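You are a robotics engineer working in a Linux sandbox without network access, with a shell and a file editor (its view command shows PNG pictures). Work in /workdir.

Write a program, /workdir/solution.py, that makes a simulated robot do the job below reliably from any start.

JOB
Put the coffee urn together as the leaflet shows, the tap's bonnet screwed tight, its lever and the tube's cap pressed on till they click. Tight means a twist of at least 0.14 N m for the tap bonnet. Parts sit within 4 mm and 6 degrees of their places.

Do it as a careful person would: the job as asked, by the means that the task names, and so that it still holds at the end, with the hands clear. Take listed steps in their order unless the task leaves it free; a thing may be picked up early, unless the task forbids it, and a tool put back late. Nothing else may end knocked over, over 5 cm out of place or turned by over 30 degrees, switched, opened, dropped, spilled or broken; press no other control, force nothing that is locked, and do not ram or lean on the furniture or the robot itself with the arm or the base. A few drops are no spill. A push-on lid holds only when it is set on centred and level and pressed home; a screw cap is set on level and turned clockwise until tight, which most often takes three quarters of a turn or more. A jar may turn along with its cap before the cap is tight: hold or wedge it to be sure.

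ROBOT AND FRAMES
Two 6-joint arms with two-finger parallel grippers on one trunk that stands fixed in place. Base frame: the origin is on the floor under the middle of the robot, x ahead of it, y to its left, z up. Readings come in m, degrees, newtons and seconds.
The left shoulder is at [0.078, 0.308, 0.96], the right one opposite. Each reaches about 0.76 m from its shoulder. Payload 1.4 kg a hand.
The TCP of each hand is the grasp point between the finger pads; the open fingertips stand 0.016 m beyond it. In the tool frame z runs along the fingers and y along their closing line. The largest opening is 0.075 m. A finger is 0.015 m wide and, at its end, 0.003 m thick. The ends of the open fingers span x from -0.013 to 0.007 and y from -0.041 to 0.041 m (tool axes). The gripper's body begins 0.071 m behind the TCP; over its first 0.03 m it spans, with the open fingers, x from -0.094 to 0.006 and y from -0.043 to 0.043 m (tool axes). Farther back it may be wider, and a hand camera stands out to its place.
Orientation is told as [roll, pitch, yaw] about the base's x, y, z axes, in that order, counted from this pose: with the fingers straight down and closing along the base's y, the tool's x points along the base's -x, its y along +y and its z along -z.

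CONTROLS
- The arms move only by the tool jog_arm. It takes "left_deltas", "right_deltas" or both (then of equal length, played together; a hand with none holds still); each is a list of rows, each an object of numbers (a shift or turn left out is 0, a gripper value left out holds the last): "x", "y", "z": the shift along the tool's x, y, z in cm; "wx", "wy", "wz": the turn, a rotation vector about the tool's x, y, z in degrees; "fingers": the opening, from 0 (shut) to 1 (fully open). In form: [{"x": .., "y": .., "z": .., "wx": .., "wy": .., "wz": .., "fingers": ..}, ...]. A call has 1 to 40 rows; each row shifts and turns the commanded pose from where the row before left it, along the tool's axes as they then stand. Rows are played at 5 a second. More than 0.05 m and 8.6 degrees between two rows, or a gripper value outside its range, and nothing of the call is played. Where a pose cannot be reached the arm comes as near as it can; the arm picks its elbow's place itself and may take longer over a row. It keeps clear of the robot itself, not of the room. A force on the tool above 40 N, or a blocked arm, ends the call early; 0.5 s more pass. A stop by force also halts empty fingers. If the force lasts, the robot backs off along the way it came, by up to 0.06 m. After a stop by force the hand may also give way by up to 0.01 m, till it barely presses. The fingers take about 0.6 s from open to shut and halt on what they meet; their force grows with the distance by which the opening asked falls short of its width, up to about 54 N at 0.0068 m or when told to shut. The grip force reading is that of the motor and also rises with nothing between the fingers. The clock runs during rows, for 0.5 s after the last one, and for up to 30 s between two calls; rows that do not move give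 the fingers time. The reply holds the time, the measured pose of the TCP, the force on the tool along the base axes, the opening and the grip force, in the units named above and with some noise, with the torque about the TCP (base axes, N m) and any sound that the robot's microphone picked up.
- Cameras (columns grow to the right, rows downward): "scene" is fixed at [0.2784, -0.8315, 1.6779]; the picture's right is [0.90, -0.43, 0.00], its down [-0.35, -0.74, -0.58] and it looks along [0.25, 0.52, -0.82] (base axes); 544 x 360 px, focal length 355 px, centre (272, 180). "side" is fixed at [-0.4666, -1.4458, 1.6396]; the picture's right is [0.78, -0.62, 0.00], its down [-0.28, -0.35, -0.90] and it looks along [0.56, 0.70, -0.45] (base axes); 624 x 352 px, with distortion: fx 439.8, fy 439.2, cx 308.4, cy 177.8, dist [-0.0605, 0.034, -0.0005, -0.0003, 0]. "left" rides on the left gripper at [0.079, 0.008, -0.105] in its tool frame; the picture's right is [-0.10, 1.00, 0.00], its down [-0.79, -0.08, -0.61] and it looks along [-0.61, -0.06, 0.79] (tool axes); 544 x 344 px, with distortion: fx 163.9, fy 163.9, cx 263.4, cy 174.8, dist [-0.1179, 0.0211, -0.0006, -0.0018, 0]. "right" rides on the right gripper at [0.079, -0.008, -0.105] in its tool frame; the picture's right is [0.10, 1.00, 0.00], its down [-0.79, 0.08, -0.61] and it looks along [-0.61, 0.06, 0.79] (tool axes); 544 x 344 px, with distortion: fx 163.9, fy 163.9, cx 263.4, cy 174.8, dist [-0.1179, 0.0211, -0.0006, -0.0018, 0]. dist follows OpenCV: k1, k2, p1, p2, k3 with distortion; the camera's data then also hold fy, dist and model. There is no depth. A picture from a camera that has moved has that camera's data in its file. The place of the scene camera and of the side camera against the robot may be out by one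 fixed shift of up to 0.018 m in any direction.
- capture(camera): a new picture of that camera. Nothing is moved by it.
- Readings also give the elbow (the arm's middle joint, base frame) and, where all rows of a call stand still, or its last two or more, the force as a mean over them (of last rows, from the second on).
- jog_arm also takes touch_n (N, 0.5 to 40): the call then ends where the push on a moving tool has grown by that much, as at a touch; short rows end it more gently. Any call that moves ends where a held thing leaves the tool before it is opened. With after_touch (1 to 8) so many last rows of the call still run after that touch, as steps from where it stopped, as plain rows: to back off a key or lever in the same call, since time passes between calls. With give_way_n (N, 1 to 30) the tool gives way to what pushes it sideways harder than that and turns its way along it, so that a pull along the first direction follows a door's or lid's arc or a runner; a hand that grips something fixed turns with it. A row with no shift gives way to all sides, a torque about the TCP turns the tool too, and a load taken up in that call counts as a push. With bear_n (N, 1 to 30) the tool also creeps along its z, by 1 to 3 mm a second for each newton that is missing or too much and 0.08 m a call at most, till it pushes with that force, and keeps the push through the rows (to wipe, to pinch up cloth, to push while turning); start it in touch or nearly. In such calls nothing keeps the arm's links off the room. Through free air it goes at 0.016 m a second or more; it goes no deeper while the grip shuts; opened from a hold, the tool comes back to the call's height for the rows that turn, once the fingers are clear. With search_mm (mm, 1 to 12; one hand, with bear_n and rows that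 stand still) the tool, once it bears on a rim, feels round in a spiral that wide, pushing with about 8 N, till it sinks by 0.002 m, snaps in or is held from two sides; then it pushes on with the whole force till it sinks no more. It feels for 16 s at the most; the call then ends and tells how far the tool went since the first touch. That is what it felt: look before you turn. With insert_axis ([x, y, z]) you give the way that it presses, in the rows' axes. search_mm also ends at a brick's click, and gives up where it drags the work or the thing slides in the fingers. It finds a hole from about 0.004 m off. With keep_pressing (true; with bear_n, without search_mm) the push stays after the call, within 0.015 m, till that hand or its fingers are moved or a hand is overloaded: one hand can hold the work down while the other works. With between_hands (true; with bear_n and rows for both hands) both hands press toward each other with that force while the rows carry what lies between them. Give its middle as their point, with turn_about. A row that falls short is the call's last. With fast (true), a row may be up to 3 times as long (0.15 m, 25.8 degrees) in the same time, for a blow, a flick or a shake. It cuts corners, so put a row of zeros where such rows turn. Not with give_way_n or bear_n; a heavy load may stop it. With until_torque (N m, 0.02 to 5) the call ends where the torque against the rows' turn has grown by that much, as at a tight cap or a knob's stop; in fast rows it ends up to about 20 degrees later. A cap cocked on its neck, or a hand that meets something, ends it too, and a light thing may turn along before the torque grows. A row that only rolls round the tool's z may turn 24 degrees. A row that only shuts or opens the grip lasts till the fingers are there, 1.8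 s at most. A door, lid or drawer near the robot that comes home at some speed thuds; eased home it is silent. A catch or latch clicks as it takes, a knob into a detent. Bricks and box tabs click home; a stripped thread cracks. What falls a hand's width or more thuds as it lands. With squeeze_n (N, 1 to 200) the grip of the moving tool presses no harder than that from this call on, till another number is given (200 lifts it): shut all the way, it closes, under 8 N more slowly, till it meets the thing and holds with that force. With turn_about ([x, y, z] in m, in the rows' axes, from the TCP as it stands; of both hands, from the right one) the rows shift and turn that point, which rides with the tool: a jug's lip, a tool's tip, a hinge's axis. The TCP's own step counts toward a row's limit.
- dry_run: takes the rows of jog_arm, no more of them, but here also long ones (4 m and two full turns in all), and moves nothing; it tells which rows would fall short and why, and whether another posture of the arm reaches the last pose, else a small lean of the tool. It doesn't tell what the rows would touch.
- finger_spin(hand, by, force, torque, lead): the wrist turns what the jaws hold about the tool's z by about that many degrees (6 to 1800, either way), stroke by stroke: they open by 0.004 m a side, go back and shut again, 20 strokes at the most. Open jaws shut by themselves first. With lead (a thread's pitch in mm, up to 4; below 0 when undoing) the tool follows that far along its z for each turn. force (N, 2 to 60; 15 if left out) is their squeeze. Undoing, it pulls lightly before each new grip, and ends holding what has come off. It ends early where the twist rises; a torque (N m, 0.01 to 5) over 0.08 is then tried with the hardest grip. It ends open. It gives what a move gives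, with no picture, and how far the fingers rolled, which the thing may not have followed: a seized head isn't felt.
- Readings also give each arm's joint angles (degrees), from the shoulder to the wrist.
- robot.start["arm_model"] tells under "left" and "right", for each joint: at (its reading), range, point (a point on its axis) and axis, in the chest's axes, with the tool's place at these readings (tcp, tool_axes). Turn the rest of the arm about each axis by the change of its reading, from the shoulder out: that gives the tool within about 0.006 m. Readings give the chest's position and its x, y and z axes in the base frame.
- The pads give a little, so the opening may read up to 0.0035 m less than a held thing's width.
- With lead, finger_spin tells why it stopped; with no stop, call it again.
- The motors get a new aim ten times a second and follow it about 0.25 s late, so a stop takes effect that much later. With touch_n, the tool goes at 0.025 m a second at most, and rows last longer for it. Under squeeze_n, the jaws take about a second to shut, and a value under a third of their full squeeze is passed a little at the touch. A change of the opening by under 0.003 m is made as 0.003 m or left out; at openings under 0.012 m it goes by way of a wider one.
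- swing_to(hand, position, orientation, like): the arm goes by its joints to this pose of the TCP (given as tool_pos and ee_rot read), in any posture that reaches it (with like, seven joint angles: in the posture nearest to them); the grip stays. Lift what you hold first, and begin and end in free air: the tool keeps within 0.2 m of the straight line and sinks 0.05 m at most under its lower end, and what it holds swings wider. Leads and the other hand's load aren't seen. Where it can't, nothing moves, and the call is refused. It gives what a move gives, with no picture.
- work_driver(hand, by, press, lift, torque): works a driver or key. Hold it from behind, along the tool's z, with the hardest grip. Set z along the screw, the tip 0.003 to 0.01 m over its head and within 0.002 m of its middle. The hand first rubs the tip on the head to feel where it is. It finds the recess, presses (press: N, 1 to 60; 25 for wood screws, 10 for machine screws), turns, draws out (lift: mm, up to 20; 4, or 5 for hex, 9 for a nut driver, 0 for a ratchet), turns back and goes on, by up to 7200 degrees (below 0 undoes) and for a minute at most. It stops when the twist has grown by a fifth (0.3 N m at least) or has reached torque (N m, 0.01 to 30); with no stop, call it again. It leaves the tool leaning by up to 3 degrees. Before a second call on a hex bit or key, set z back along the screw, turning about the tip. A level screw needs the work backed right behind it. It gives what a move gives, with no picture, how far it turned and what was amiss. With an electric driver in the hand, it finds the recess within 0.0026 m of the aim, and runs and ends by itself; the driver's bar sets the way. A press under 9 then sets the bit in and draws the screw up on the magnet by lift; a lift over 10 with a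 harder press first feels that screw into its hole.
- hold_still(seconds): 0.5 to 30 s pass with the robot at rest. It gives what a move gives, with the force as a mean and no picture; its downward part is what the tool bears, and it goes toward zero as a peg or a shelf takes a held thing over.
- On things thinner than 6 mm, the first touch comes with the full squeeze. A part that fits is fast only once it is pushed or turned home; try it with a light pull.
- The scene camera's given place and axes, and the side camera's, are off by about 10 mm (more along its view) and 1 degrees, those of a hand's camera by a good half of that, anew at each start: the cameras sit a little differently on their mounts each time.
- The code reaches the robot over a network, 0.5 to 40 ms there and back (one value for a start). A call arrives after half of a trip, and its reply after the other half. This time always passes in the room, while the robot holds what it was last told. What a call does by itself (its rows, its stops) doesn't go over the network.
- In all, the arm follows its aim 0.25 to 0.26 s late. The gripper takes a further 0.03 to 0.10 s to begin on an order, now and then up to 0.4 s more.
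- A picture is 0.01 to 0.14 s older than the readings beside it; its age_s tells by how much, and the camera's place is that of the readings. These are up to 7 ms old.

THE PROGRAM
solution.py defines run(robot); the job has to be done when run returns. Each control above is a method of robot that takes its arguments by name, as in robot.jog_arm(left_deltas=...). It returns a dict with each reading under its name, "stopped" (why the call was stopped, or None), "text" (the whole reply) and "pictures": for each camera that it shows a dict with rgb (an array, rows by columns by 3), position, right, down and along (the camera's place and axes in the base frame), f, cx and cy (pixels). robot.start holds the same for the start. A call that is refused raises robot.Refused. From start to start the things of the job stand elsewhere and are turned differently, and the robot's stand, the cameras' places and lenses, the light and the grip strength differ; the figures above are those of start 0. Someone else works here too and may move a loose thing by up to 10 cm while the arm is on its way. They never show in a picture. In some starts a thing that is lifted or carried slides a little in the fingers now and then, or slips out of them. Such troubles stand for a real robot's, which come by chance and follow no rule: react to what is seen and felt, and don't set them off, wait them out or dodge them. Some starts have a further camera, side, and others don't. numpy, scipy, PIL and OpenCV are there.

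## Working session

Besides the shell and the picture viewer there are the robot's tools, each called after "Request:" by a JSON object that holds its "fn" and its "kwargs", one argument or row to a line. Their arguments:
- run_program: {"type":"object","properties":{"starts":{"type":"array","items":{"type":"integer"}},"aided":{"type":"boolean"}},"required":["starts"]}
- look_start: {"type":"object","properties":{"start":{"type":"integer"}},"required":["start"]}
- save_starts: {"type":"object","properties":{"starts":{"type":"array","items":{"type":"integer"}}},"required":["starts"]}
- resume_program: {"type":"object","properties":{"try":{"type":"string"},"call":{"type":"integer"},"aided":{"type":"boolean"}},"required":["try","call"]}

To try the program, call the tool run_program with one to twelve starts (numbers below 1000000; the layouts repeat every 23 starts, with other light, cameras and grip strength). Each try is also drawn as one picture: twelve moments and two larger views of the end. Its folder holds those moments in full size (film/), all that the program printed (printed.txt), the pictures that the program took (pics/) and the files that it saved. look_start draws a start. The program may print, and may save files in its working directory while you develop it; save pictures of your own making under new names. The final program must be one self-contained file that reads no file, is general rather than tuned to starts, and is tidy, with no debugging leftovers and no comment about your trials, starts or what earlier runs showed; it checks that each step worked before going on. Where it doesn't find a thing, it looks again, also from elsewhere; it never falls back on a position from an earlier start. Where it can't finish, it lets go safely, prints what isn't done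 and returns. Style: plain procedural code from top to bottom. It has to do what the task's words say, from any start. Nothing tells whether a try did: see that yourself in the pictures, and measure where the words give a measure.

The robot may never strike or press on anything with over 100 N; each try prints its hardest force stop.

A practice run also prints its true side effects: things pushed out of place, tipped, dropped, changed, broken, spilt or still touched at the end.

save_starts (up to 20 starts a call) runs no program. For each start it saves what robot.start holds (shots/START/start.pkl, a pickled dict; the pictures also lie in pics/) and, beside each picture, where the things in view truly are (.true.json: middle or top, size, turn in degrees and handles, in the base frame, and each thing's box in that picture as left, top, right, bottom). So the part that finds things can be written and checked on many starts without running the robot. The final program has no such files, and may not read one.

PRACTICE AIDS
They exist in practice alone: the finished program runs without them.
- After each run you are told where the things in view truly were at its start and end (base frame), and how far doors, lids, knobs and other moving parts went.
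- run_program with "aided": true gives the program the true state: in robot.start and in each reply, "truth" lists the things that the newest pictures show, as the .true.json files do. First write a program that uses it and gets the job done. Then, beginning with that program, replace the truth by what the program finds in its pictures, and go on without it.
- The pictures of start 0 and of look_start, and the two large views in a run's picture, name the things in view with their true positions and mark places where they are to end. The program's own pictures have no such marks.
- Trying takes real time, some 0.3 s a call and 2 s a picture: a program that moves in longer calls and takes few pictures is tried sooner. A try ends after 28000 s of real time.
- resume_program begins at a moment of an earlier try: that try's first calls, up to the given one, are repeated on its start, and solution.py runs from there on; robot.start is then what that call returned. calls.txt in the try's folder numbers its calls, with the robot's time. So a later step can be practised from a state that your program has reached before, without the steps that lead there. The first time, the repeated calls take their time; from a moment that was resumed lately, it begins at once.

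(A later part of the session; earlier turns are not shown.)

Request:
{"fn": "run_program", "kwargs": {
  "starts": [154,155,156,157,158,159,160,161,162,163,164,165]
}}

```text
start 154: the program ran to its end; ended at 651 s after 461 calls; force stops 0; side effects: none; picture: runs/074_start154/film.png
truly, at the start (base frame, m): coffee urn middle [0.63, -0.061, 0.87], turned -88.0 degrees; tap plunger middle [0.431, 0.322, 0.789], turned -98.0 degrees; tap spring middle [0.423, 0.268, 0.77], turned -98.0 degrees; sight tube middle [0.406, 0.154, 0.831], turned -98.0 degrees; pump stem middle [0.456, -0.338, 0.835], turned 176.0 degrees; coffee basket middle [0.583, -0.345, 0.775], turned 0.0 degrees; spreader plate middle [0.473, -0.579, 0.748], turned 16.0 degrees; urn lid middle [0.66, 0.272, 0.764], turned -104.0 degrees; tap bonnet middle [0.405, -0.037, 0.749], turned 164.0 degrees; tap lever middle [0.414, 0.21, 0.788], turned -98.0 degrees; tube cap middle [0.379, -0.206, 0.752], turned -132.0 degrees; tap parts board middle [0.418, 0.238, 0.756], turned -98.0 degrees
truly, at the end (base frame, m): coffee urn middle [0.531, -0.023, 0.87], turned -118.0 degrees; tap plunger middle [0.422, 0.034, 0.845], turned -138.0 degrees; sight tube middle [0.459, -0.099, 0.91], turned -128.0 degrees; pump stem middle [0.568, -0.043, 0.885], turned -121.0 degrees; coffee basket middle [0.568, -0.044, 0.937], turned 12.0 degrees; spreader plate middle [0.568, -0.043, 0.972], turned 108.0 degrees; urn lid middle [0.568, -0.042, 1.015], turned -140.0 degrees; tap bonnet middle [0.422, 0.033, 0.851], turned 94.0 degrees; tap lever middle [0.422, 0.034, 0.887], turned -117.0 degrees; tube cap middle [0.46, -0.098, 0.99], turned -119.0 degrees
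The urn is put together.

start 155: the program ran to its end; ended at 879 s after 626 calls; force stops 0; side effects: none; picture: runs/074_start155/film.png
truly, at the start (base frame, m): coffee urn middle [0.692, -0.068, 0.87], turned 72.0 degrees; tap plunger middle [0.469, 0.329, 0.789], turned -90.0 degrees; tap spring middle [0.469, 0.274, 0.77], turned -90.0 degrees; sight tube middle [0.468, 0.159, 0.831], turned -90.0 degrees; pump stem middle [0.448, -0.324, 0.835], turned 116.0 degrees; coffee basket middle [0.648, -0.327, 0.775], turned -93.0 degrees; spreader plate middle [0.51, -0.514, 0.748], turned -32.0 degrees; urn lid middle [0.653, 0.224, 0.764], turned 80.0 degrees; tap bonnet middle [0.455, 0.087, 0.749], turned 92.0 degrees; tap lever middle [0.468, 0.216, 0.788], turned -90.0 degrees; tube cap middle [0.421, -0.095, 0.752], turned -62.0 degrees; tap parts board middle [0.468, 0.244, 0.756], turned -90.0 degrees
truly, at the end (base frame, m): coffee urn middle [0.475, -0.032, 0.87], turned -43.0 degrees; tap plunger middle [0.39, -0.121, 0.845], turned -146.0 degrees; sight tube middle [0.528, -0.12, 0.91], turned -64.0 degrees; pump stem middle [0.503, -0.001, 0.885], turned 151.0 degrees; coffee basket middle [0.503, -0.001, 0.937], turned -58.0 degrees; spreader plate middle [0.503, -0.001, 0.972], turned 23.0 degrees; urn lid middle [0.504, -0.001, 1.015], turned 56.0 degrees; tap bonnet middle [0.39, -0.121, 0.851], turned -177.0 degrees; tap lever middle [0.39, -0.121, 0.887], turned -44.0 degrees; tube cap middle [0.527, -0.121, 0.99], turned -48.0 degrees
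The urn is put together.

start 156: the program ran to its end; ended at 760 s after 577 calls; force stops 0; side effects: none; picture: runs/074_start156/film.png
truly, at the start (base frame, m): coffee urn middle [0.599, 0.055, 0.87], turned -97.0 degrees; tap plunger middle [0.401, 0.397, 0.789], turned -92.0 degrees; tap spring middle [0.399, 0.342, 0.77], turned -92.0 degrees; sight tube middle [0.394, 0.227, 0.831], turned -92.0 degrees; pump stem middle [0.605, -0.381, 0.835], turned 54.0 degrees; coffee basket middle [0.625, -0.209, 0.775], turned 30.0 degrees; spreader plate middle [0.429, -0.224, 0.748], turned 177.0 degrees; urn lid middle [0.709, 0.364, 0.764], turned 26.0 degrees; tap bonnet middle [0.496, 0.377, 0.749], turned -167.0 degrees; tap lever middle [0.396, 0.284, 0.788], turned -92.0 degrees; tube cap middle [0.391, -0.045, 0.752], turned -22.0 degrees; tap parts board middle [0.397, 0.312, 0.756], turned -92.0 degrees
truly, at the end (base frame, m): coffee urn middle [0.452, 0.053, 0.87], turned -84.0 degrees; tap plunger middle [0.33, 0.041, 0.845], turned -147.0 degrees; sight tube middle [0.433, -0.048, 0.91], turned -114.0 degrees; pump stem middle [0.494, 0.057, 0.885], turned 90.0 degrees; coffee basket middle [0.494, 0.057, 0.937], turned 46.0 degrees; spreader plate middle [0.494, 0.058, 0.972], turned -148.0 degrees; urn lid middle [0.495, 0.058, 1.015], turned -18.0 degrees; tap bonnet middle [0.33, 0.041, 0.851], turned 91.0 degrees; tap lever middle [0.33, 0.041, 0.887], turned -85.0 degrees; tube cap middle [0.434, -0.048, 0.99], turned 4.0 degrees; tap parts board middle [0.398, 0.312, 0.756], turned -93.0 degrees
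The urn is put together.

start 157: the program ran to its end; ended at 941 s after 699 calls; force stops 0; side effects: none; picture: runs/074_start157/film.png
truly, at the start (base frame, m): coffee urn middle [0.765, 0.002, 0.87], turned -176.0 degrees; tap plunger middle [0.475, 0.34, 0.789], turned -97.0 degrees; tap spring middle [0.468, 0.286, 0.77], turned -97.0 degrees; sight tube middle [0.453, 0.172, 0.831], turned -97.0 degrees; pump stem middle [0.521, -0.102, 0.835], turned 3.0 degrees; coffee basket middle [0.749, -0.237, 0.775], turned 179.0 degrees; spreader plate middle [0.543, -0.531, 0.748], turned 61.0 degrees; urn lid middle [0.676, 0.377, 0.764], turned -72.0 degrees; tap bonnet middle [0.489, 0.07, 0.749], turned -41.0 degrees; tap lever middle [0.461, 0.228, 0.788], turned -97.0 degrees; tube cap middle [0.443, -0.187, 0.752], turned -153.0 degrees; tap parts board middle [0.464, 0.256, 0.756], turned -97.0 degrees
truly, at the end (base frame, m): coffee urn middle [0.553, 0.004, 0.87], turned 176.0 degrees; tap plunger middle [0.562, 0.126, 0.845], turned -134.0 degrees; sight tube middle [0.457, 0.038, 0.91], turned -113.0 degrees; pump stem middle [0.55, -0.038, 0.885], turned 6.0 degrees; coffee basket middle [0.549, -0.038, 0.937], turned -125.0 degrees; spreader plate middle [0.549, -0.037, 0.972], turned 117.0 degrees; urn lid middle [0.549, -0.037, 1.015], turned -82.0 degrees; tap bonnet middle [0.561, 0.126, 0.851], turned -6.0 degrees; tap lever middle [0.562, 0.126, 0.887], turned -4.0 degrees; tube cap middle [0.456, 0.039, 0.99], turned -127.0 degrees
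Setback: the right hand was stopped: stopped in row 4 (right hand): the held thing left the tool; the commanded pose is now the measured one
Setback: the pump stem has slipped out of the right hand
Setback: the right hand was stopped: stopped in row 4 (right hand): the held thing left the tool; the commanded pose is now the measured one
Setback: the coffee basket has slipped out of the right hand
The urn is put together.

start 158: the program ran to its end; ended at 767 s after 536 calls; force stops 0; side effects: none; picture: runs/074_start158/film.png
truly, at the start (base frame, m): coffee urn middle [0.686, -0.051, 0.87], turned -2.0 degrees; tap plunger middle [0.396, 0.301, 0.789], turned -69.0 degrees; tap spring middle [0.416, 0.25, 0.77], turned -69.0 degrees; sight tube middle [0.458, 0.143, 0.831], turned -69.0 degrees; pump stem middle [0.415, -0.267, 0.835], turned 164.0 degrees; coffee basket middle [0.624, -0.296, 0.775], turned 18.0 degrees; spreader plate middle [0.561, -0.52, 0.748], turned -83.0 degrees; urn lid middle [0.692, 0.301, 0.764], turned -99.0 degrees; tap bonnet middle [0.367, 0.069, 0.749], turned -84.0 degrees; tap lever middle [0.437, 0.196, 0.788], turned -69.0 degrees; tube cap middle [0.478, -0.204, 0.752], turned -98.0 degrees; tap parts board middle [0.427, 0.222, 0.756], turned -69.0 degrees
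truly, at the end (base frame, m): coffee urn middle [0.526, -0.042, 0.87], turned -59.0 degrees; tap plunger middle [0.421, -0.105, 0.845], turned -123.0 degrees; sight tube middle [0.552, -0.142, 0.91], turned -88.0 degrees; pump stem middle [0.562, -0.021, 0.885], turned 173.0 degrees; coffee basket middle [0.561, -0.022, 0.937], turned 49.0 degrees; spreader plate middle [0.562, -0.021, 0.972], turned -35.0 degrees; urn lid middle [0.562, -0.021, 1.015], turned -129.0 degrees; tap bonnet middle [0.42, -0.105, 0.851], turned -98.0 degrees; tap lever middle [0.421, -0.105, 0.887], turned -59.0 degrees; tube cap middle [0.552, -0.142, 0.99], turned -57.0 degrees
Setback: the right hand was stopped: stopped in row 4 (right hand): the held thing left the tool; the commanded pose is now the measured one
Setback: the pump stem has slipped out of the right hand
The urn is put together.

start 159: the program ran to its end; ended at 644 s after 465 calls; force stops 0; side effects: none; picture: runs/074_start159/film.png
truly, at the start (base frame, m): coffee urn middle [0.583, -0.102, 0.87], turned -83.0 degrees; tap plunger middle [0.366, 0.252, 0.789], turned -89.0 degrees; tap spring middle [0.367, 0.197, 0.77], turned -89.0 degrees; sight tube middle [0.369, 0.082, 0.831], turned -89.0 degrees; pump stem middle [0.344, -0.273, 0.835], turned 27.0 degrees; coffee basket middle [0.604, -0.374, 0.775], turned -91.0 degrees; spreader plate middle [0.429, -0.541, 0.748], turned -81.0 degrees; urn lid middle [0.651, 0.167, 0.764], turned 89.0 degrees; tap bonnet middle [0.457, 0.359, 0.749], turned -88.0 degrees; tap lever middle [0.368, 0.139, 0.788], turned -89.0 degrees; tube cap middle [0.373, -0.11, 0.752], turned 47.0 degrees; tap parts board middle [0.367, 0.167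, 0.756], turned -89.0 degrees
truly, at the end (base frame, m): coffee urn middle [0.504, -0.058, 0.87], turned -107.0 degrees; tap plunger middle [0.386, -0.022, 0.845], turned -105.0 degrees; sight tube middle [0.447, -0.145, 0.91], turned -117.0 degrees; pump stem middle [0.544, -0.07, 0.885], turned 38.0 degrees; coffee basket middle [0.544, -0.07, 0.937], turned -79.0 degrees; spreader plate middle [0.544, -0.071, 0.972], turned -49.0 degrees; urn lid middle [0.544, -0.07, 1.015], turned 62.0 degrees; tap bonnet middle [0.387, -0.022, 0.851], turned -139.0 degrees; tap lever middle [0.386, -0.022, 0.887], turned -109.0 degrees; tube cap middle [0.447, -0.144, 0.99], turned 19.0 degrees
The urn is put together.

start 160: the program ran to its end; ended at 863 s after 593 calls; force stops 0; side effects: none; picture: runs/074_start160/film.png
truly, at the start (base frame, m): coffee urn middle [0.608, -0.076, 0.87], turned -82.0 degrees; tap plunger middle [0.427, 0.298, 0.789], turned -102.0 degrees; tap spring middle [0.416, 0.244, 0.77], turned -102.0 degrees; sight tube middle [0.393, 0.132, 0.831], turned -102.0 degrees; pump stem middle [0.324, -0.366, 0.835], turned 87.0 degrees; coffee basket middle [0.597, -0.331, 0.775], turned 2.0 degrees; spreader plate middle [0.466, -0.603, 0.748], turned 36.0 degrees; urn lid middle [0.798, 0.216, 0.764], turned -21.0 degrees; tap bonnet middle [0.373, -0.236, 0.749], turned 171.0 degrees; tap lever middle [0.404, 0.188, 0.788], turned -102.0 degrees; tube cap middle [0.479, -0.316, 0.752], turned 73.0 degrees; tap parts board middle [0.41, 0.215, 0.756], turned -102.0 degrees
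truly, at the end (base frame, m): coffee urn middle [0.494, -0.057, 0.87], turned -97.0 degrees; tap plunger middle [0.372, -0.042, 0.845], turned -145.0 degrees; sight tube middle [0.453, -0.153, 0.91], turned -127.0 degrees; pump stem middle [0.535, -0.061, 0.885], turned 113.0 degrees; coffee basket middle [0.535, -0.061, 0.937], turned 24.0 degrees; spreader plate middle [0.536, -0.062, 0.972], turned 89.0 degrees; urn lid middle [0.535, -0.062, 1.015], turned -48.0 degrees; tap bonnet middle [0.372, -0.042, 0.851], turned 78.0 degrees; tap lever middle [0.372, -0.042, 0.887], turned -97.0 degrees; tube cap middle [0.453, -0.152, 0.99], turned 95.0 degrees
Setback: the tap bonnet is not where it was
The urn is put together.

start 161: the program ran to its end; ended at 793 s after 554 calls; force stops 0; side effects: none; picture: runs/074_start161/film.png
truly, at the start (base frame, m): coffee urn middle [0.675, -0.125, 0.87], turned -89.0 degrees; tap plunger middle [0.495, 0.223, 0.789], turned -96.0 degrees; tap spring middle [0.489, 0.168, 0.77], turned -96.0 degrees; sight tube middle [0.478, 0.054, 0.831], turned -96.0 degrees; pump stem middle [0.463, -0.062, 0.835], turned 10.0 degrees; coffee basket middle [0.666, -0.376, 0.775], turned 168.0 degrees; spreader plate middle [0.523, -0.587, 0.748], turned 16.0 degrees; urn lid middle [0.764, 0.185, 0.764], turned -28.0 degrees; tap bonnet middle [0.574, 0.159, 0.749], turned -34.0 degrees; tap lever middle [0.484, 0.11, 0.788], turned -96.0 degrees; tube cap middle [0.462, -0.271, 0.752], turned -2.0 degrees; tap parts board middle [0.486, 0.138, 0.756], turned -96.0 degrees
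truly, at the end (base frame, m): coffee urn middle [0.496, -0.103, 0.87], turned -89.0 degrees; tap plunger middle [0.373, -0.104, 0.845], turned -150.0 degrees; sight tube middle [0.469, -0.202, 0.91], turned -109.0 degrees; pump stem middle [0.537, -0.103, 0.885], turned 1.0 degrees; coffee basket middle [0.538, -0.103, 0.937], turned -160.0 degrees; spreader plate middle [0.538, -0.103, 0.972], turned 64.0 degrees; urn lid middle [0.537, -0.101, 1.015], turned -56.0 degrees; tap bonnet middle [0.373, -0.105, 0.851], turned -18.0 degrees; tap lever middle [0.373, -0.104, 0.887], turned -89.0 degrees; tube cap middle [0.469, -0.203, 0.99], turned -50.0 degrees
Setback: the spreader plate is not where it was
The urn is put together.

start 162: the program ran to its end; ended at 986 s after 778 calls; force stops 0; side effects: none; picture: runs/074_start162/film.png
truly, at the start (base frame, m): coffee urn middle [0.681, 0.04, 0.87], turned 173.0 degrees; tap plunger middle [0.41, 0.359, 0.789], turned -70.0 degrees; tap spring middle [0.428, 0.307, 0.77], turned -70.0 degrees; sight tube middle [0.467, 0.199, 0.831], turned -70.0 degrees; pump stem middle [0.603, -0.175, 0.835], turned 36.0 degrees; coffee basket middle [0.686, -0.365, 0.775], turned -1.0 degrees; spreader plate middle [0.494, -0.385, 0.748], turned 46.0 degrees; urn lid middle [0.653, 0.388, 0.764], turned -162.0 degrees; tap bonnet middle [0.427, -0.027, 0.749], turned -24.0 degrees; tap lever middle [0.448, 0.253, 0.788], turned -70.0 degrees; tube cap middle [0.368, -0.243, 0.752], turned -64.0 degrees; tap parts board middle [0.439, 0.279, 0.756], turned -70.0 degrees
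truly, at the end (base frame, m): coffee urn middle [0.525, -0.003, 0.87], turned 164.0 degrees; tap plunger middle [0.559, 0.115, 0.845], turned -98.0 degrees; sight tube middle [0.437, 0.052, 0.91], turned -86.0 degrees; pump stem middle [0.512, -0.045, 0.885], turned 30.0 degrees; coffee basket middle [0.512, -0.044, 0.937], turned 32.0 degrees; spreader plate middle [0.513, -0.045, 0.972], turned 80.0 degrees; urn lid middle [0.514, -0.043, 1.015], turned 152.0 degrees; tap bonnet middle [0.559, 0.115, 0.851], turned -158.0 degrees; tap lever middle [0.559, 0.115, 0.887], turned -17.0 degrees; tube cap middle [0.437, 0.052, 0.99], turned -30.0 degrees
The urn is put together.

start 163: the program ran to its end; ended at 912 s after 605 calls; force stops 0; side effects: none; picture: runs/074_start163/film.png
truly, at the start (base frame, m): coffee urn middle [0.632, 0.112, 0.87], turned -84.0 degrees; tap plunger middle [0.434, 0.339, 0.789], turned -99.0 degrees; tap spring middle [0.425, 0.285, 0.77], turned -99.0 degrees; sight tube middle [0.407, 0.171, 0.831], turned -99.0 degrees; pump stem middle [0.411, -0.375, 0.835], turned -125.0 degrees; coffee basket middle [0.612, -0.174, 0.775], turned -85.0 degrees; spreader plate middle [0.56, -0.378, 0.748], turned -108.0 degrees; urn lid middle [0.678, 0.408, 0.764], turned -78.0 degrees; tap bonnet middle [0.451, 0.441, 0.749], turned 171.0 degrees; tap lever middle [0.416, 0.227, 0.788], turned -99.0 degrees; tube cap middle [0.429, 0.0, 0.752], turned 106.0 degrees; tap parts board middle [0.421, 0.255, 0.756], turned -99.0 degrees
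truly, at the end (base frame, m): coffee urn middle [0.467, -0.019, 0.87], turned -46.0 degrees; tap plunger middle [0.377, -0.103, 0.845], turned -159.0 degrees; sight tube middle [0.515, -0.11, 0.91], turned -96.0 degrees; pump stem middle [0.497, 0.01, 0.885], turned -81.0 degrees; coffee basket middle [0.497, 0.009, 0.937], turned -65.0 degrees; spreader plate middle [0.498, 0.01, 0.972], turned -65.0 degrees; urn lid middle [0.498, 0.011, 1.015], turned -113.0 degrees; tap bonnet middle [0.378, -0.103, 0.851], turned 137.0 degrees; tap lever middle [0.377, -0.103, 0.887], turned -46.0 degrees; tube cap middle [0.514, -0.11, 0.99], turned 93.0 degrees
Setback: the tap bonnet is not where it was
Setback: the left hand was stopped: stopped in row 4 (left hand): the held thing left the tool; the commanded pose is now the measured one
Setback: the urn lid has slipped out of the left hand
The urn is put together.

start 164: the program ran to its end; ended at 638 s after 453 calls; force stops 0; side effects: none; picture: runs/074_start164/film.png
truly, at the start (base frame, m): coffee urn middle [0.634, -0.005, 0.87], turned -96.0 degrees; tap plunger middle [0.399, 0.29, 0.789], turned -93.0 degrees; tap spring middle [0.396, 0.235, 0.77], turned -93.0 degrees; sight tube middle [0.39, 0.12, 0.831], turned -93.0 degrees; pump stem middle [0.343, -0.273, 0.835], turned 157.0 degrees; coffee basket middle [0.583, -0.282, 0.775], turned 83.0 degrees; spreader plate middle [0.437, -0.515, 0.748], turned 114.0 degrees; urn lid middle [0.729, 0.268, 0.764], turned -113.0 degrees; tap bonnet middle [0.363, -0.157, 0.749], turned 75.0 degrees; tap lever middle [0.393, 0.177, 0.788], turned -93.0 degrees; tube cap middle [0.481, -0.175, 0.752], turned -108.0 degrees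; tap parts board middle [0.394, 0.205, 0.756], turned -93.0 degrees
truly, at the end (base frame, m): coffee urn middle [0.515, -0.031, 0.87], turned -82.0 degrees; tap plunger middle [0.394, -0.048, 0.845], turned -131.0 degrees; sight tube middle [0.501, -0.133, 0.91], turned -132.0 degrees; pump stem middle [0.557, -0.024, 0.885], turned 174.0 degrees; coffee basket middle [0.557, -0.024, 0.937], turned 110.0 degrees; spreader plate middle [0.557, -0.024, 0.972], turned 169.0 degrees; urn lid middle [0.556, -0.025, 1.015], turned -146.0 degrees; tap bonnet middle [0.393, -0.048, 0.851], turned 63.0 degrees; tap lever middle [0.394, -0.048, 0.887], turned -83.0 degrees; tube cap middle [0.5, -0.133, 0.99], turned -148.0 degrees
The urn is put together.

start 165: the program ran to its end; ended at 880 s after 644 calls; force stops 0; side effects: none; picture: runs/074_start165/film.png
truly, at the start (base frame, m): coffee urn middle [0.637, 0.149, 0.87], turned 96.0 degrees; tap plunger middle [0.397, 0.396, 0.789], turned -85.0 degrees; tap spring middle [0.401, 0.341, 0.77], turned -85.0 degrees; sight tube middle [0.411, 0.227, 0.831], turned -85.0 degrees; pump stem middle [0.427, -0.193, 0.835], turned -180.0 degrees; coffee basket middle [0.612, -0.1, 0.775], turned -98.0 degrees; spreader plate middle [0.588, -0.328, 0.748], turned 59.0 degrees; urn lid middle [0.604, 0.41, 0.764], turned -91.0 degrees; tap bonnet middle [0.425, 0.537, 0.749], turned -2.0 degrees; tap lever middle [0.406, 0.284, 0.788], turned -85.0 degrees; tube cap middle [0.475, -0.051, 0.752], turned 126.0 degrees; tap parts board middle [0.404, 0.312, 0.756], turned -85.0 degrees
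truly, at the end (base frame, m): coffee urn middle [0.495, 0.099, 0.87], turned 162.0 degrees; tap plunger middle [0.534, 0.215, 0.845], turned -138.0 degrees; tap spring middle [0.533, 0.215, 0.844], turned -99.0 degrees; sight tube middle [0.409, 0.157, 0.91], turned -89.0 degrees; pump stem middle [0.481, 0.058, 0.885], turned -158.0 degrees; coffee basket middle [0.481, 0.058, 0.937], turned -74.0 degrees; spreader plate middle [0.481, 0.058, 0.972], turned 101.0 degrees; urn lid middle [0.483, 0.059, 1.015], turned -129.0 degrees; tap bonnet middle [0.533, 0.215, 0.851], turned -77.0 degrees; tap lever middle [0.534, 0.215, 0.887], turned -19.0 degrees; tube cap middle [0.41, 0.157, 0.99], turned 107.0 degrees; tap parts board middle [0.404, 0.312, 0.756], turned -85.0 degrees
The urn is put together.
```

View /workdir/runs/074_start157/film.png

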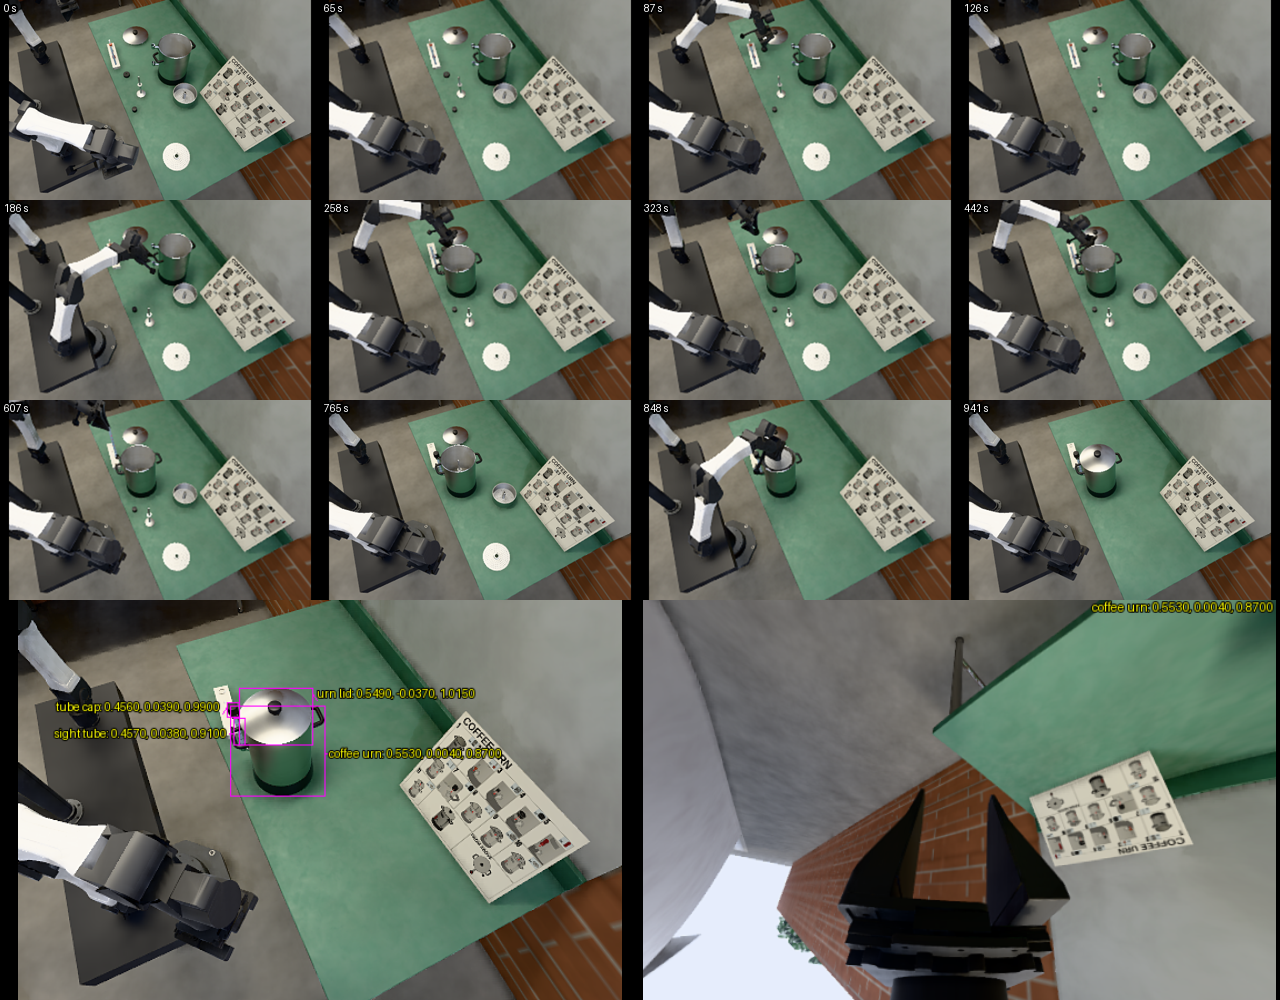

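View /workdir/runs/074_start163/film.png

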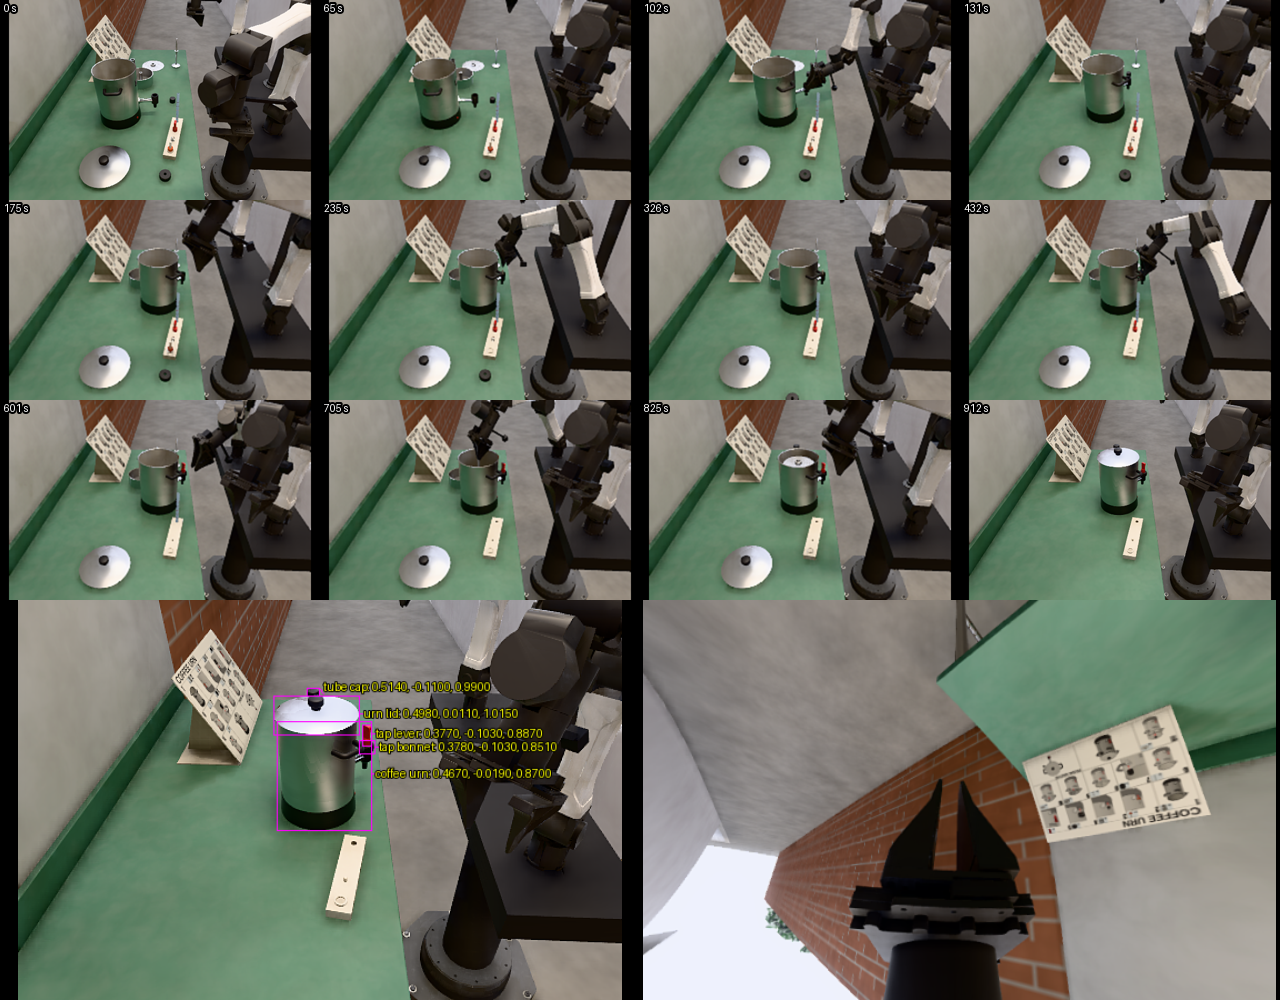

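```bash
cd /workdir && ls runs/074_start162 && md5sum solution.py runs/074_start162/solution.py && grep -n "open(\|truth\|pickle\|import " solution.py
```

```text
calls.txt
film
film.png
pics
printed.txt
solution.py
0a763dff7b35a7b0009d886c5d3d496d  solution.py
0a763dff7b35a7b0009d886c5d3d496d  runs/074_start162/solution.py
5:import cv2
6:import numpy as np
7:from scipy.ndimage import maximum_filter
8:from scipy.spatial import ConvexHull
9:from scipy.spatial.transform import Rotation
```

Request:
{"fn": "run_program", "kwargs": {
  "starts": [166,167,168,169,170,171,172,173,174,175,176]
}}

```text
start 166: the program ran to its end; ended at 744 s after 513 calls; force stops 0; side effects: none; picture: runs/075_start166/film.png
truly, at the start (base frame, m): coffee urn middle [0.665, 0.142, 0.87], turned 178.0 degrees; tap plunger middle [0.343, 0.416, 0.789], turned -86.0 degrees; tap spring middle [0.347, 0.361, 0.77], turned -86.0 degrees; sight tube middle [0.356, 0.247, 0.831], turned -86.0 degrees; pump stem middle [0.419, 0.14, 0.835], turned -131.0 degrees; coffee basket middle [0.597, -0.119, 0.775], turned 180.0 degrees; spreader plate middle [0.532, -0.34, 0.748], turned -81.0 degrees; urn lid middle [0.625, 0.467, 0.764], turned 94.0 degrees; tap bonnet middle [0.43, 0.252, 0.749], turned 78.0 degrees; tap lever middle [0.352, 0.303, 0.788], turned -86.0 degrees; tube cap middle [0.381, 0.0, 0.752], turned 27.0 degrees; tap parts board middle [0.349, 0.331, 0.756], turned -86.0 degrees
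truly, at the end (base frame, m): coffee urn middle [0.446, 0.07, 0.87], turned -110.0 degrees; tap plunger middle [0.332, 0.112, 0.845], turned -153.0 degrees; sight tube middle [0.385, -0.013, 0.91], turned -46.0 degrees; pump stem middle [0.485, 0.056, 0.885], turned -137.0 degrees; coffee basket middle [0.486, 0.056, 0.937], turned 169.0 degrees; spreader plate middle [0.486, 0.056, 0.972], turned -21.0 degrees; urn lid middle [0.487, 0.056, 1.015], turned 54.0 degrees; tap bonnet middle [0.331, 0.113, 0.851], turned 135.0 degrees; tap lever middle [0.332, 0.112, 0.887], turned -110.0 degrees; tube cap middle [0.385, -0.013, 0.99], turned -3.0 degrees; tap parts board middle [0.349, 0.331, 0.756], turned -86.0 degrees
The urn is put together.

start 167: the program ran to its end; ended at 777 s after 540 calls; force stops 0; side effects: none; picture: runs/075_start167/film.png
truly, at the start (base frame, m): coffee urn middle [0.701, -0.04, 0.87], turned -166.0 degrees; tap plunger middle [0.44, 0.278, 0.789], turned -99.0 degrees; tap spring middle [0.432, 0.223, 0.77], turned -99.0 degrees; sight tube middle [0.414, 0.11, 0.831], turned -99.0 degrees; pump stem middle [0.447, -0.232, 0.835], turned -171.0 degrees; coffee basket middle [0.626, -0.325, 0.775], turned -179.0 degrees; spreader plate middle [0.467, -0.529, 0.748], turned 26.0 degrees; urn lid middle [0.666, 0.293, 0.764], turned -86.0 degrees; tap bonnet middle [0.475, -0.133, 0.749], turned -70.0 degrees; tap lever middle [0.423, 0.166, 0.788], turned -99.0 degrees; tube cap middle [0.418, -0.043, 0.752], turned 118.0 degrees; tap parts board middle [0.427, 0.194, 0.756], turned -99.0 degrees
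truly, at the end (base frame, m): coffee urn middle [0.541, 0.035, 0.87], turned -167.0 degrees; tap plunger middle [0.514, 0.154, 0.845], turned -94.0 degrees; sight tube middle [0.438, 0.04, 0.91], turned -107.0 degrees; pump stem middle [0.55, -0.006, 0.885], turned -147.0 degrees; coffee basket middle [0.549, -0.006, 0.937], turned -136.0 degrees; spreader plate middle [0.55, -0.006, 0.972], turned 89.0 degrees; urn lid middle [0.551, -0.007, 1.015], turned -123.0 degrees; tap bonnet middle [0.514, 0.154, 0.851], turned -75.0 degrees; tap lever middle [0.514, 0.154, 0.887], turned 14.0 degrees; tube cap middle [0.438, 0.041, 0.99], turned 130.0 degrees
The urn is put together.

start 168: the program ran to its end; ended at 643 s after 448 calls; force stops 0; side effects: none; picture: runs/075_start168/film.png
truly, at the start (base frame, m): coffee urn middle [0.607, 0.006, 0.87], turned -87.0 degrees; tap plunger middle [0.405, 0.434, 0.789], turned -73.0 degrees; tap spring middle [0.421, 0.381, 0.77], turned -73.0 degrees; sight tube middle [0.454, 0.271, 0.831], turned -73.0 degrees; pump stem middle [0.516, -0.211, 0.835], turned 54.0 degrees; coffee basket middle [0.701, -0.264, 0.775], turned 140.0 degrees; spreader plate middle [0.556, -0.468, 0.748], turned 170.0 degrees; urn lid middle [0.63, 0.411, 0.764], turned -125.0 degrees; tap bonnet middle [0.534, 0.202, 0.749], turned 54.0 degrees; tap lever middle [0.438, 0.326, 0.788], turned -73.0 degrees; tube cap middle [0.399, 0.066, 0.752], turned -163.0 degrees; tap parts board middle [0.43, 0.352, 0.756], turned -73.0 degrees
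truly, at the end (base frame, m): coffee urn middle [0.499, -0.031, 0.87], turned -86.0 degrees; tap plunger middle [0.376, -0.039, 0.845], turned -155.0 degrees; tap spring middle [0.376, -0.04, 0.844], turned -115.0 degrees; sight tube middle [0.478, -0.133, 0.91], turned -107.0 degrees; pump stem middle [0.54, -0.028, 0.885], turned 69.0 degrees; coffee basket middle [0.54, -0.028, 0.937], turned 164.0 degrees; spreader plate middle [0.541, -0.027, 0.972], turned -144.0 degrees; urn lid middle [0.54, -0.027, 1.015], turned -171.0 degrees; tap bonnet middle [0.377, -0.04, 0.851], turned 36.0 degrees; tap lever middle [0.376, -0.039, 0.887], turned -87.0 degrees; tube cap middle [0.478, -0.132, 0.99], turned -147.0 degrees; tap parts board middle [0.43, 0.352, 0.756], turned -73.0 degrees
The urn is put together.

start 169: the program ran to its end; ended at 780 s after 529 calls; force stops 0; side effects: none; picture: runs/075_start169/film.png
truly, at the start (base frame, m): coffee urn middle [0.627, 0.124, 0.87], turned -177.0 degrees; tap plunger middle [0.36, 0.349, 0.789], turned -96.0 degrees; tap spring middle [0.354, 0.295, 0.77], turned -96.0 degrees; sight tube middle [0.341, 0.18, 0.831], turned -96.0 degrees; pump stem middle [0.487, -0.181, 0.835], turned 147.0 degrees; coffee basket middle [0.655, -0.182, 0.775], turned 114.0 degrees; spreader plate middle [0.461, -0.361, 0.748], turned 154.0 degrees; urn lid middle [0.606, 0.44, 0.764], turned 52.0 degrees; tap bonnet middle [0.43, 0.358, 0.749], turned 92.0 degrees; tap lever middle [0.348, 0.237, 0.788], turned -96.0 degrees; tube cap middle [0.404, 0.088, 0.752], turned -82.0 degrees; tap parts board middle [0.351, 0.265, 0.756], turned -96.0 degrees
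truly, at the end (base frame, m): coffee urn middle [0.497, 0.073, 0.87], turned -131.0 degrees; tap plunger middle [0.405, 0.154, 0.845], turned -149.0 degrees; sight tube middle [0.411, 0.016, 0.91], turned -115.0 degrees; pump stem middle [0.528, 0.045, 0.885], turned 177.0 degrees; coffee basket middle [0.528, 0.044, 0.937], turned 153.0 degrees; spreader plate middle [0.528, 0.045, 0.972], turned -145.0 degrees; urn lid middle [0.529, 0.046, 1.015], turned 7.0 degrees; tap bonnet middle [0.405, 0.154, 0.851], turned 44.0 degrees; tube cap middle [0.41, 0.017, 0.99], turned -64.0 degrees; tap parts board middle [0.351, 0.265, 0.756], turned -96.0 degrees
Setback: the sight tube is not where it was
The urn is put together.

start 170: the program ran to its end; ended at 709 s after 481 calls; force stops 0; side effects: none; picture: runs/075_start170/film.png
truly, at the start (base frame, m): coffee urn middle [0.644, -0.012, 0.87], turned -15.0 degrees; tap plunger middle [0.453, 0.37, 0.789], turned -110.0 degrees; tap spring middle [0.434, 0.318, 0.77], turned -110.0 degrees; sight tube middle [0.395, 0.21, 0.831], turned -110.0 degrees; pump stem middle [0.336, -0.242, 0.835], turned 37.0 degrees; coffee basket middle [0.648, -0.383, 0.775], turned -74.0 degrees; spreader plate middle [0.414, -0.503, 0.748], turned -67.0 degrees; urn lid middle [0.712, 0.324, 0.764], turned -103.0 degrees; tap bonnet middle [0.431, -0.114, 0.749], turned 150.0 degrees; tap lever middle [0.414, 0.263, 0.788], turned -110.0 degrees; tube cap middle [0.49, -0.232, 0.752], turned 117.0 degrees; tap parts board middle [0.424, 0.29, 0.756], turned -110.0 degrees
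truly, at the end (base frame, m): coffee urn middle [0.472, 0.031, 0.87], turned -54.0 degrees; tap plunger middle [0.373, -0.042, 0.845], turned -165.0 degrees; sight tube middle [0.509, -0.066, 0.91], turned -124.0 degrees; pump stem middle [0.506, 0.056, 0.885], turned 54.0 degrees; coffee basket middle [0.506, 0.057, 0.937], turned -28.0 degrees; spreader plate middle [0.506, 0.056, 0.972], turned -1.0 degrees; urn lid middle [0.506, 0.057, 1.015], turned -126.0 degrees; tap bonnet middle [0.374, -0.042, 0.851], turned 79.0 degrees; tap lever middle [0.373, -0.042, 0.887], turned -53.0 degrees; tube cap middle [0.508, -0.066, 0.99], turned 112.0 degrees
The urn is put together.

start 171: the program ran to its end; ended at 754 s after 518 calls; force stops 0; side effects: none; picture: runs/075_start171/film.png
truly, at the start (base frame, m): coffee urn middle [0.662, -0.1, 0.87], turned -94.0 degrees; tap plunger middle [0.461, 0.192, 0.789], turned -90.0 degrees; tap spring middle [0.461, 0.137, 0.77], turned -90.0 degrees; sight tube middle [0.462, 0.022, 0.831], turned -90.0 degrees; pump stem middle [0.394, -0.271, 0.835], turned 127.0 degrees; coffee basket middle [0.571, -0.327, 0.775], turned 2.0 degrees; spreader plate middle [0.496, -0.535, 0.748], turned 176.0 degrees; urn lid middle [0.723, 0.232, 0.764], turned -112.0 degrees; tap bonnet middle [0.492, 0.301, 0.749], turned -42.0 degrees; tap lever middle [0.462, 0.079, 0.788], turned -90.0 degrees; tube cap middle [0.41, -0.129, 0.752], turned -64.0 degrees; tap parts board middle [0.462, 0.107, 0.756], turned -90.0 degrees
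truly, at the end (base frame, m): coffee urn middle [0.48, -0.122, 0.87], turned -84.0 degrees; tap plunger middle [0.358, -0.135, 0.845], turned -136.0 degrees; tap spring middle [0.358, -0.134, 0.844], turned -121.0 degrees; sight tube middle [0.463, -0.224, 0.91], turned -73.0 degrees; pump stem middle [0.521, -0.117, 0.885], turned 133.0 degrees; coffee basket middle [0.521, -0.118, 0.937], turned 17.0 degrees; spreader plate middle [0.522, -0.117, 0.972], turned -137.0 degrees; urn lid middle [0.522, -0.116, 1.015], turned -146.0 degrees; tap bonnet middle [0.358, -0.135, 0.851], turned -47.0 degrees; tap lever middle [0.358, -0.135, 0.887], turned -83.0 degrees; tube cap middle [0.463, -0.224, 0.99], turned -88.0 degrees
The urn is put together.

start 172: the program ran to its end; ended at 1559 s after 1246 calls; force stops 0; side effects: none; picture: runs/075_start172/film.png
truly, at the start (base frame, m): coffee urn middle [0.664, -0.117, 0.87], turned -91.0 degrees; tap plunger middle [0.408, 0.284, 0.789], turned -55.0 degrees; tap spring middle [0.439, 0.239, 0.77], turned -55.0 degrees; sight tube middle [0.505, 0.145, 0.831], turned -55.0 degrees; pump stem middle [0.433, -0.268, 0.835], turned 22.0 degrees; coffee basket middle [0.676, -0.358, 0.775], turned -76.0 degrees; spreader plate middle [0.53, -0.596, 0.748], turned -168.0 degrees; urn lid middle [0.782, 0.186, 0.764], turned 118.0 degrees; tap bonnet middle [0.457, -0.077, 0.749], turned -73.0 degrees; tap lever middle [0.473, 0.191, 0.788], turned -55.0 degrees; tube cap middle [0.525, -0.451, 0.752], turned 10.0 degrees; tap parts board middle [0.456, 0.214, 0.756], turned -55.0 degrees
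truly, at the end (base frame, m): coffee urn middle [0.502, -0.065, 0.87], turned -110.0 degrees; tap plunger middle [0.387, -0.023, 0.845], turned -82.0 degrees; sight tube middle [0.441, -0.149, 0.91], turned -80.0 degrees; pump stem middle [0.569, -0.063, 0.883], turned 43.0 degrees; coffee basket middle [0.506, -0.299, 0.775], turned -108.0 degrees; spreader plate middle [0.53, -0.596, 0.748], turned -168.0 degrees; urn lid middle [0.782, 0.186, 0.764], turned 118.0 degrees; tap bonnet middle [0.387, -0.024, 0.851], turned -82.0 degrees; tap lever middle [0.387, -0.023, 0.887], turned -112.0 degrees; tube cap middle [0.442, -0.149, 0.99], turned 14.0 degrees
Setback: the tube cap is not where it was
Setback: the right hand was stopped: stopped in row 4 (right hand): the held thing left the tool; the commanded pose is now the measured one
Setback: the coffee basket has slipped out of the right hand
Setback: the coffee basket did not go in
Setback: the coffee basket did not go in
Setback: the coffee basket did not go in
Setback: the coffee basket did not go in
Setback: the coffee basket did not go in
Setback: the coffee basket did not go in
Not done: the urn still lacks the coffee basket, spreader plate, urn lid.

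start 173: the program ran to its end; ended at 737 s after 521 calls; force stops 0; side effects: none; picture: runs/075_start173/film.png
truly, at the start (base frame, m): coffee urn middle [0.709, 0.136, 0.87], turned -48.0 degrees; tap plunger middle [0.445, 0.339, 0.789], turned -82.0 degrees; tap spring middle [0.453, 0.285, 0.77], turned -82.0 degrees; sight tube middle [0.468, 0.171, 0.831], turned -82.0 degrees; pump stem middle [0.481, -0.019, 0.835], turned -73.0 degrees; coffee basket middle [0.693, -0.202, 0.775], turned -100.0 degrees; spreader plate middle [0.516, -0.301, 0.748], turned -161.0 degrees; urn lid middle [0.715, 0.537, 0.764], turned -178.0 degrees; tap bonnet middle [0.484, 0.498, 0.749], turned 107.0 degrees; tap lever middle [0.46, 0.227, 0.788], turned -82.0 degrees; tube cap middle [0.463, -0.148, 0.752], turned -161.0 degrees; tap parts board middle [0.457, 0.255, 0.756], turned -82.0 degrees
truly, at the end (base frame, m): coffee urn middle [0.512, -0.026, 0.87], turned -61.0 degrees; tap plunger middle [0.405, -0.085, 0.845], turned -142.0 degrees; sight tube middle [0.534, -0.127, 0.91], turned -91.0 degrees; pump stem middle [0.548, -0.006, 0.885], turned -82.0 degrees; coffee basket middle [0.548, -0.007, 0.937], turned -81.0 degrees; spreader plate middle [0.549, -0.006, 0.972], turned -132.0 degrees; urn lid middle [0.55, -0.005, 1.015], turned 130.0 degrees; tap bonnet middle [0.404, -0.085, 0.851], turned 29.0 degrees; tap lever middle [0.405, -0.085, 0.887], turned -63.0 degrees; tube cap middle [0.534, -0.127, 0.99], turned 179.0 degrees
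The urn is put together.

start 174: the program ran to its end; ended at 773 s after 567 calls; force stops 0; side effects: none; picture: runs/075_start174/film.png
truly, at the start (base frame, m): coffee urn middle [0.56, 0.549, 0.87], turned 145.0 degrees; tap plunger middle [0.076, 0.565, 0.789], turned -51.0 degrees; tap spring middle [0.11, 0.522, 0.77], turned -51.0 degrees; sight tube middle [0.183, 0.433, 0.831], turned -51.0 degrees; pump stem middle [0.368, 0.362, 0.835], turned 57.0 degrees; coffee basket middle [0.51, 0.196, 0.775], turned 129.0 degrees; spreader plate middle [0.684, 0.025, 0.748], turned 2.0 degrees; urn lid middle [0.344, 0.779, 0.764], turned 51.0 degrees; tap bonnet middle [0.185, 0.558, 0.749], turned -162.0 degrees; tap lever middle [0.147, 0.477, 0.788], turned -51.0 degrees; tube cap middle [0.259, 0.484, 0.752], turned -171.0 degrees; tap parts board middle [0.129, 0.499, 0.756], turned -51.0 degrees
truly, at the end (base frame, m): coffee urn middle [0.548, 0.548, 0.87], turned -146.0 degrees; sight tube middle [0.449, 0.516, 0.91], turned -7.0 degrees; pump stem middle [0.571, 0.512, 0.885], turned 62.0 degrees; coffee basket middle [0.571, 0.512, 0.937], turned 174.0 degrees; spreader plate middle [0.571, 0.512, 0.972], turned 57.0 degrees; urn lid middle [0.572, 0.513, 1.015], turned 15.0 degrees; tap bonnet middle [0.48, 0.65, 0.851], turned 96.0 degrees; tap lever middle [0.48, 0.649, 0.887], turned -147.0 degrees; tube cap middle [0.45, 0.516, 0.99], turned 124.0 degrees; tap parts board middle [0.129, 0.499, 0.756], turned -51.0 degrees
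The urn is put together.

start 175: the program ran to its end; ended at 1116 s after 720 calls; force stops 0; side effects: none; picture: runs/075_start175/film.png
truly, at the start (base frame, m): coffee urn middle [0.745, 0.12, 0.87], turned 10.0 degrees; tap plunger middle [0.482, 0.38, 0.789], turned -90.0 degrees; tap spring middle [0.482, 0.325, 0.77], turned -90.0 degrees; sight tube middle [0.483, 0.21, 0.831], turned -90.0 degrees; pump stem middle [0.477, -0.176, 0.835], turned -147.0 degrees; coffee basket middle [0.676, -0.229, 0.775], turned -71.0 degrees; spreader plate middle [0.452, -0.347, 0.748], turned -86.0 degrees; urn lid middle [0.738, 0.436, 0.764], turned -30.0 degrees; tap bonnet middle [0.451, 0.107, 0.749], turned 116.0 degrees; tap lever middle [0.483, 0.267, 0.788], turned -90.0 degrees; tube cap middle [0.421, 0.032, 0.752], turned -72.0 degrees; tap parts board middle [0.482, 0.295, 0.756], turned -90.0 degrees
truly, at the end (base frame, m): coffee urn middle [0.492, -0.009, 0.87], turned -68.0 degrees; tap plunger middle [0.378, -0.054, 0.845], turned -134.0 degrees; tap spring middle [0.377, -0.054, 0.844], turned -84.0 degrees; sight tube middle [0.503, -0.112, 0.91], turned -88.0 degrees; pump stem middle [0.53, 0.006, 0.885], turned -136.0 degrees; coffee basket middle [0.53, 0.007, 0.937], turned -40.0 degrees; spreader plate middle [0.531, 0.007, 0.972], turned -44.0 degrees; urn lid middle [0.532, 0.006, 1.015], turned -65.0 degrees; tap bonnet middle [0.378, -0.054, 0.851], turned 169.0 degrees; tap lever middle [0.378, -0.054, 0.887], turned -68.0 degrees; tube cap middle [0.502, -0.112, 0.99], turned 0.0 degrees
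Setback: the tap bonnet is not where it was
The urn is put together.

start 176: the program ran to its end; ended at 940 s after 633 calls; force stops 0; side effects: none; picture: runs/075_start176/film.png
truly, at the start (base frame, m): coffee urn middle [0.702, -0.042, 0.87], turned 92.0 degrees; tap plunger middle [0.45, 0.307, 0.789], turned -59.0 degrees; tap spring middle [0.478, 0.26, 0.77], turned -59.0 degrees; sight tube middle [0.537, 0.161, 0.831], turned -59.0 degrees; pump stem middle [0.475, -0.316, 0.835], turned 147.0 degrees; coffee basket middle [0.693, -0.329, 0.775], turned 67.0 degrees; spreader plate middle [0.55, -0.522, 0.748], turned 93.0 degrees; urn lid middle [0.749, 0.234, 0.764], turned 107.0 degrees; tap bonnet middle [0.491, -0.118, 0.749], turned 111.0 degrees; tap lever middle [0.508, 0.21, 0.788], turned -59.0 degrees; tube cap middle [0.5, -0.04, 0.752], turned -57.0 degrees; tap parts board middle [0.493, 0.234, 0.756], turned -59.0 degrees
truly, at the end (base frame, m): coffee urn middle [0.493, -0.035, 0.87], turned -137.0 degrees; tap plunger middle [0.409, 0.055, 0.845], turned -98.0 degrees; sight tube middle [0.4, -0.083, 0.91], turned -88.0 degrees; pump stem middle [0.521, -0.068, 0.885], turned 179.0 degrees; coffee basket middle [0.521, -0.068, 0.937], turned 100.0 degrees; spreader plate middle [0.521, -0.067, 0.972], turned 146.0 degrees; urn lid middle [0.521, -0.064, 1.015], turned 79.0 degrees; tap bonnet middle [0.409, 0.054, 0.851], turned 77.0 degrees; tap lever middle [0.409, 0.055, 0.887], turned -137.0 degrees; tube cap middle [0.401, -0.082, 0.99], turned -53.0 degrees
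The urn is put together.
```

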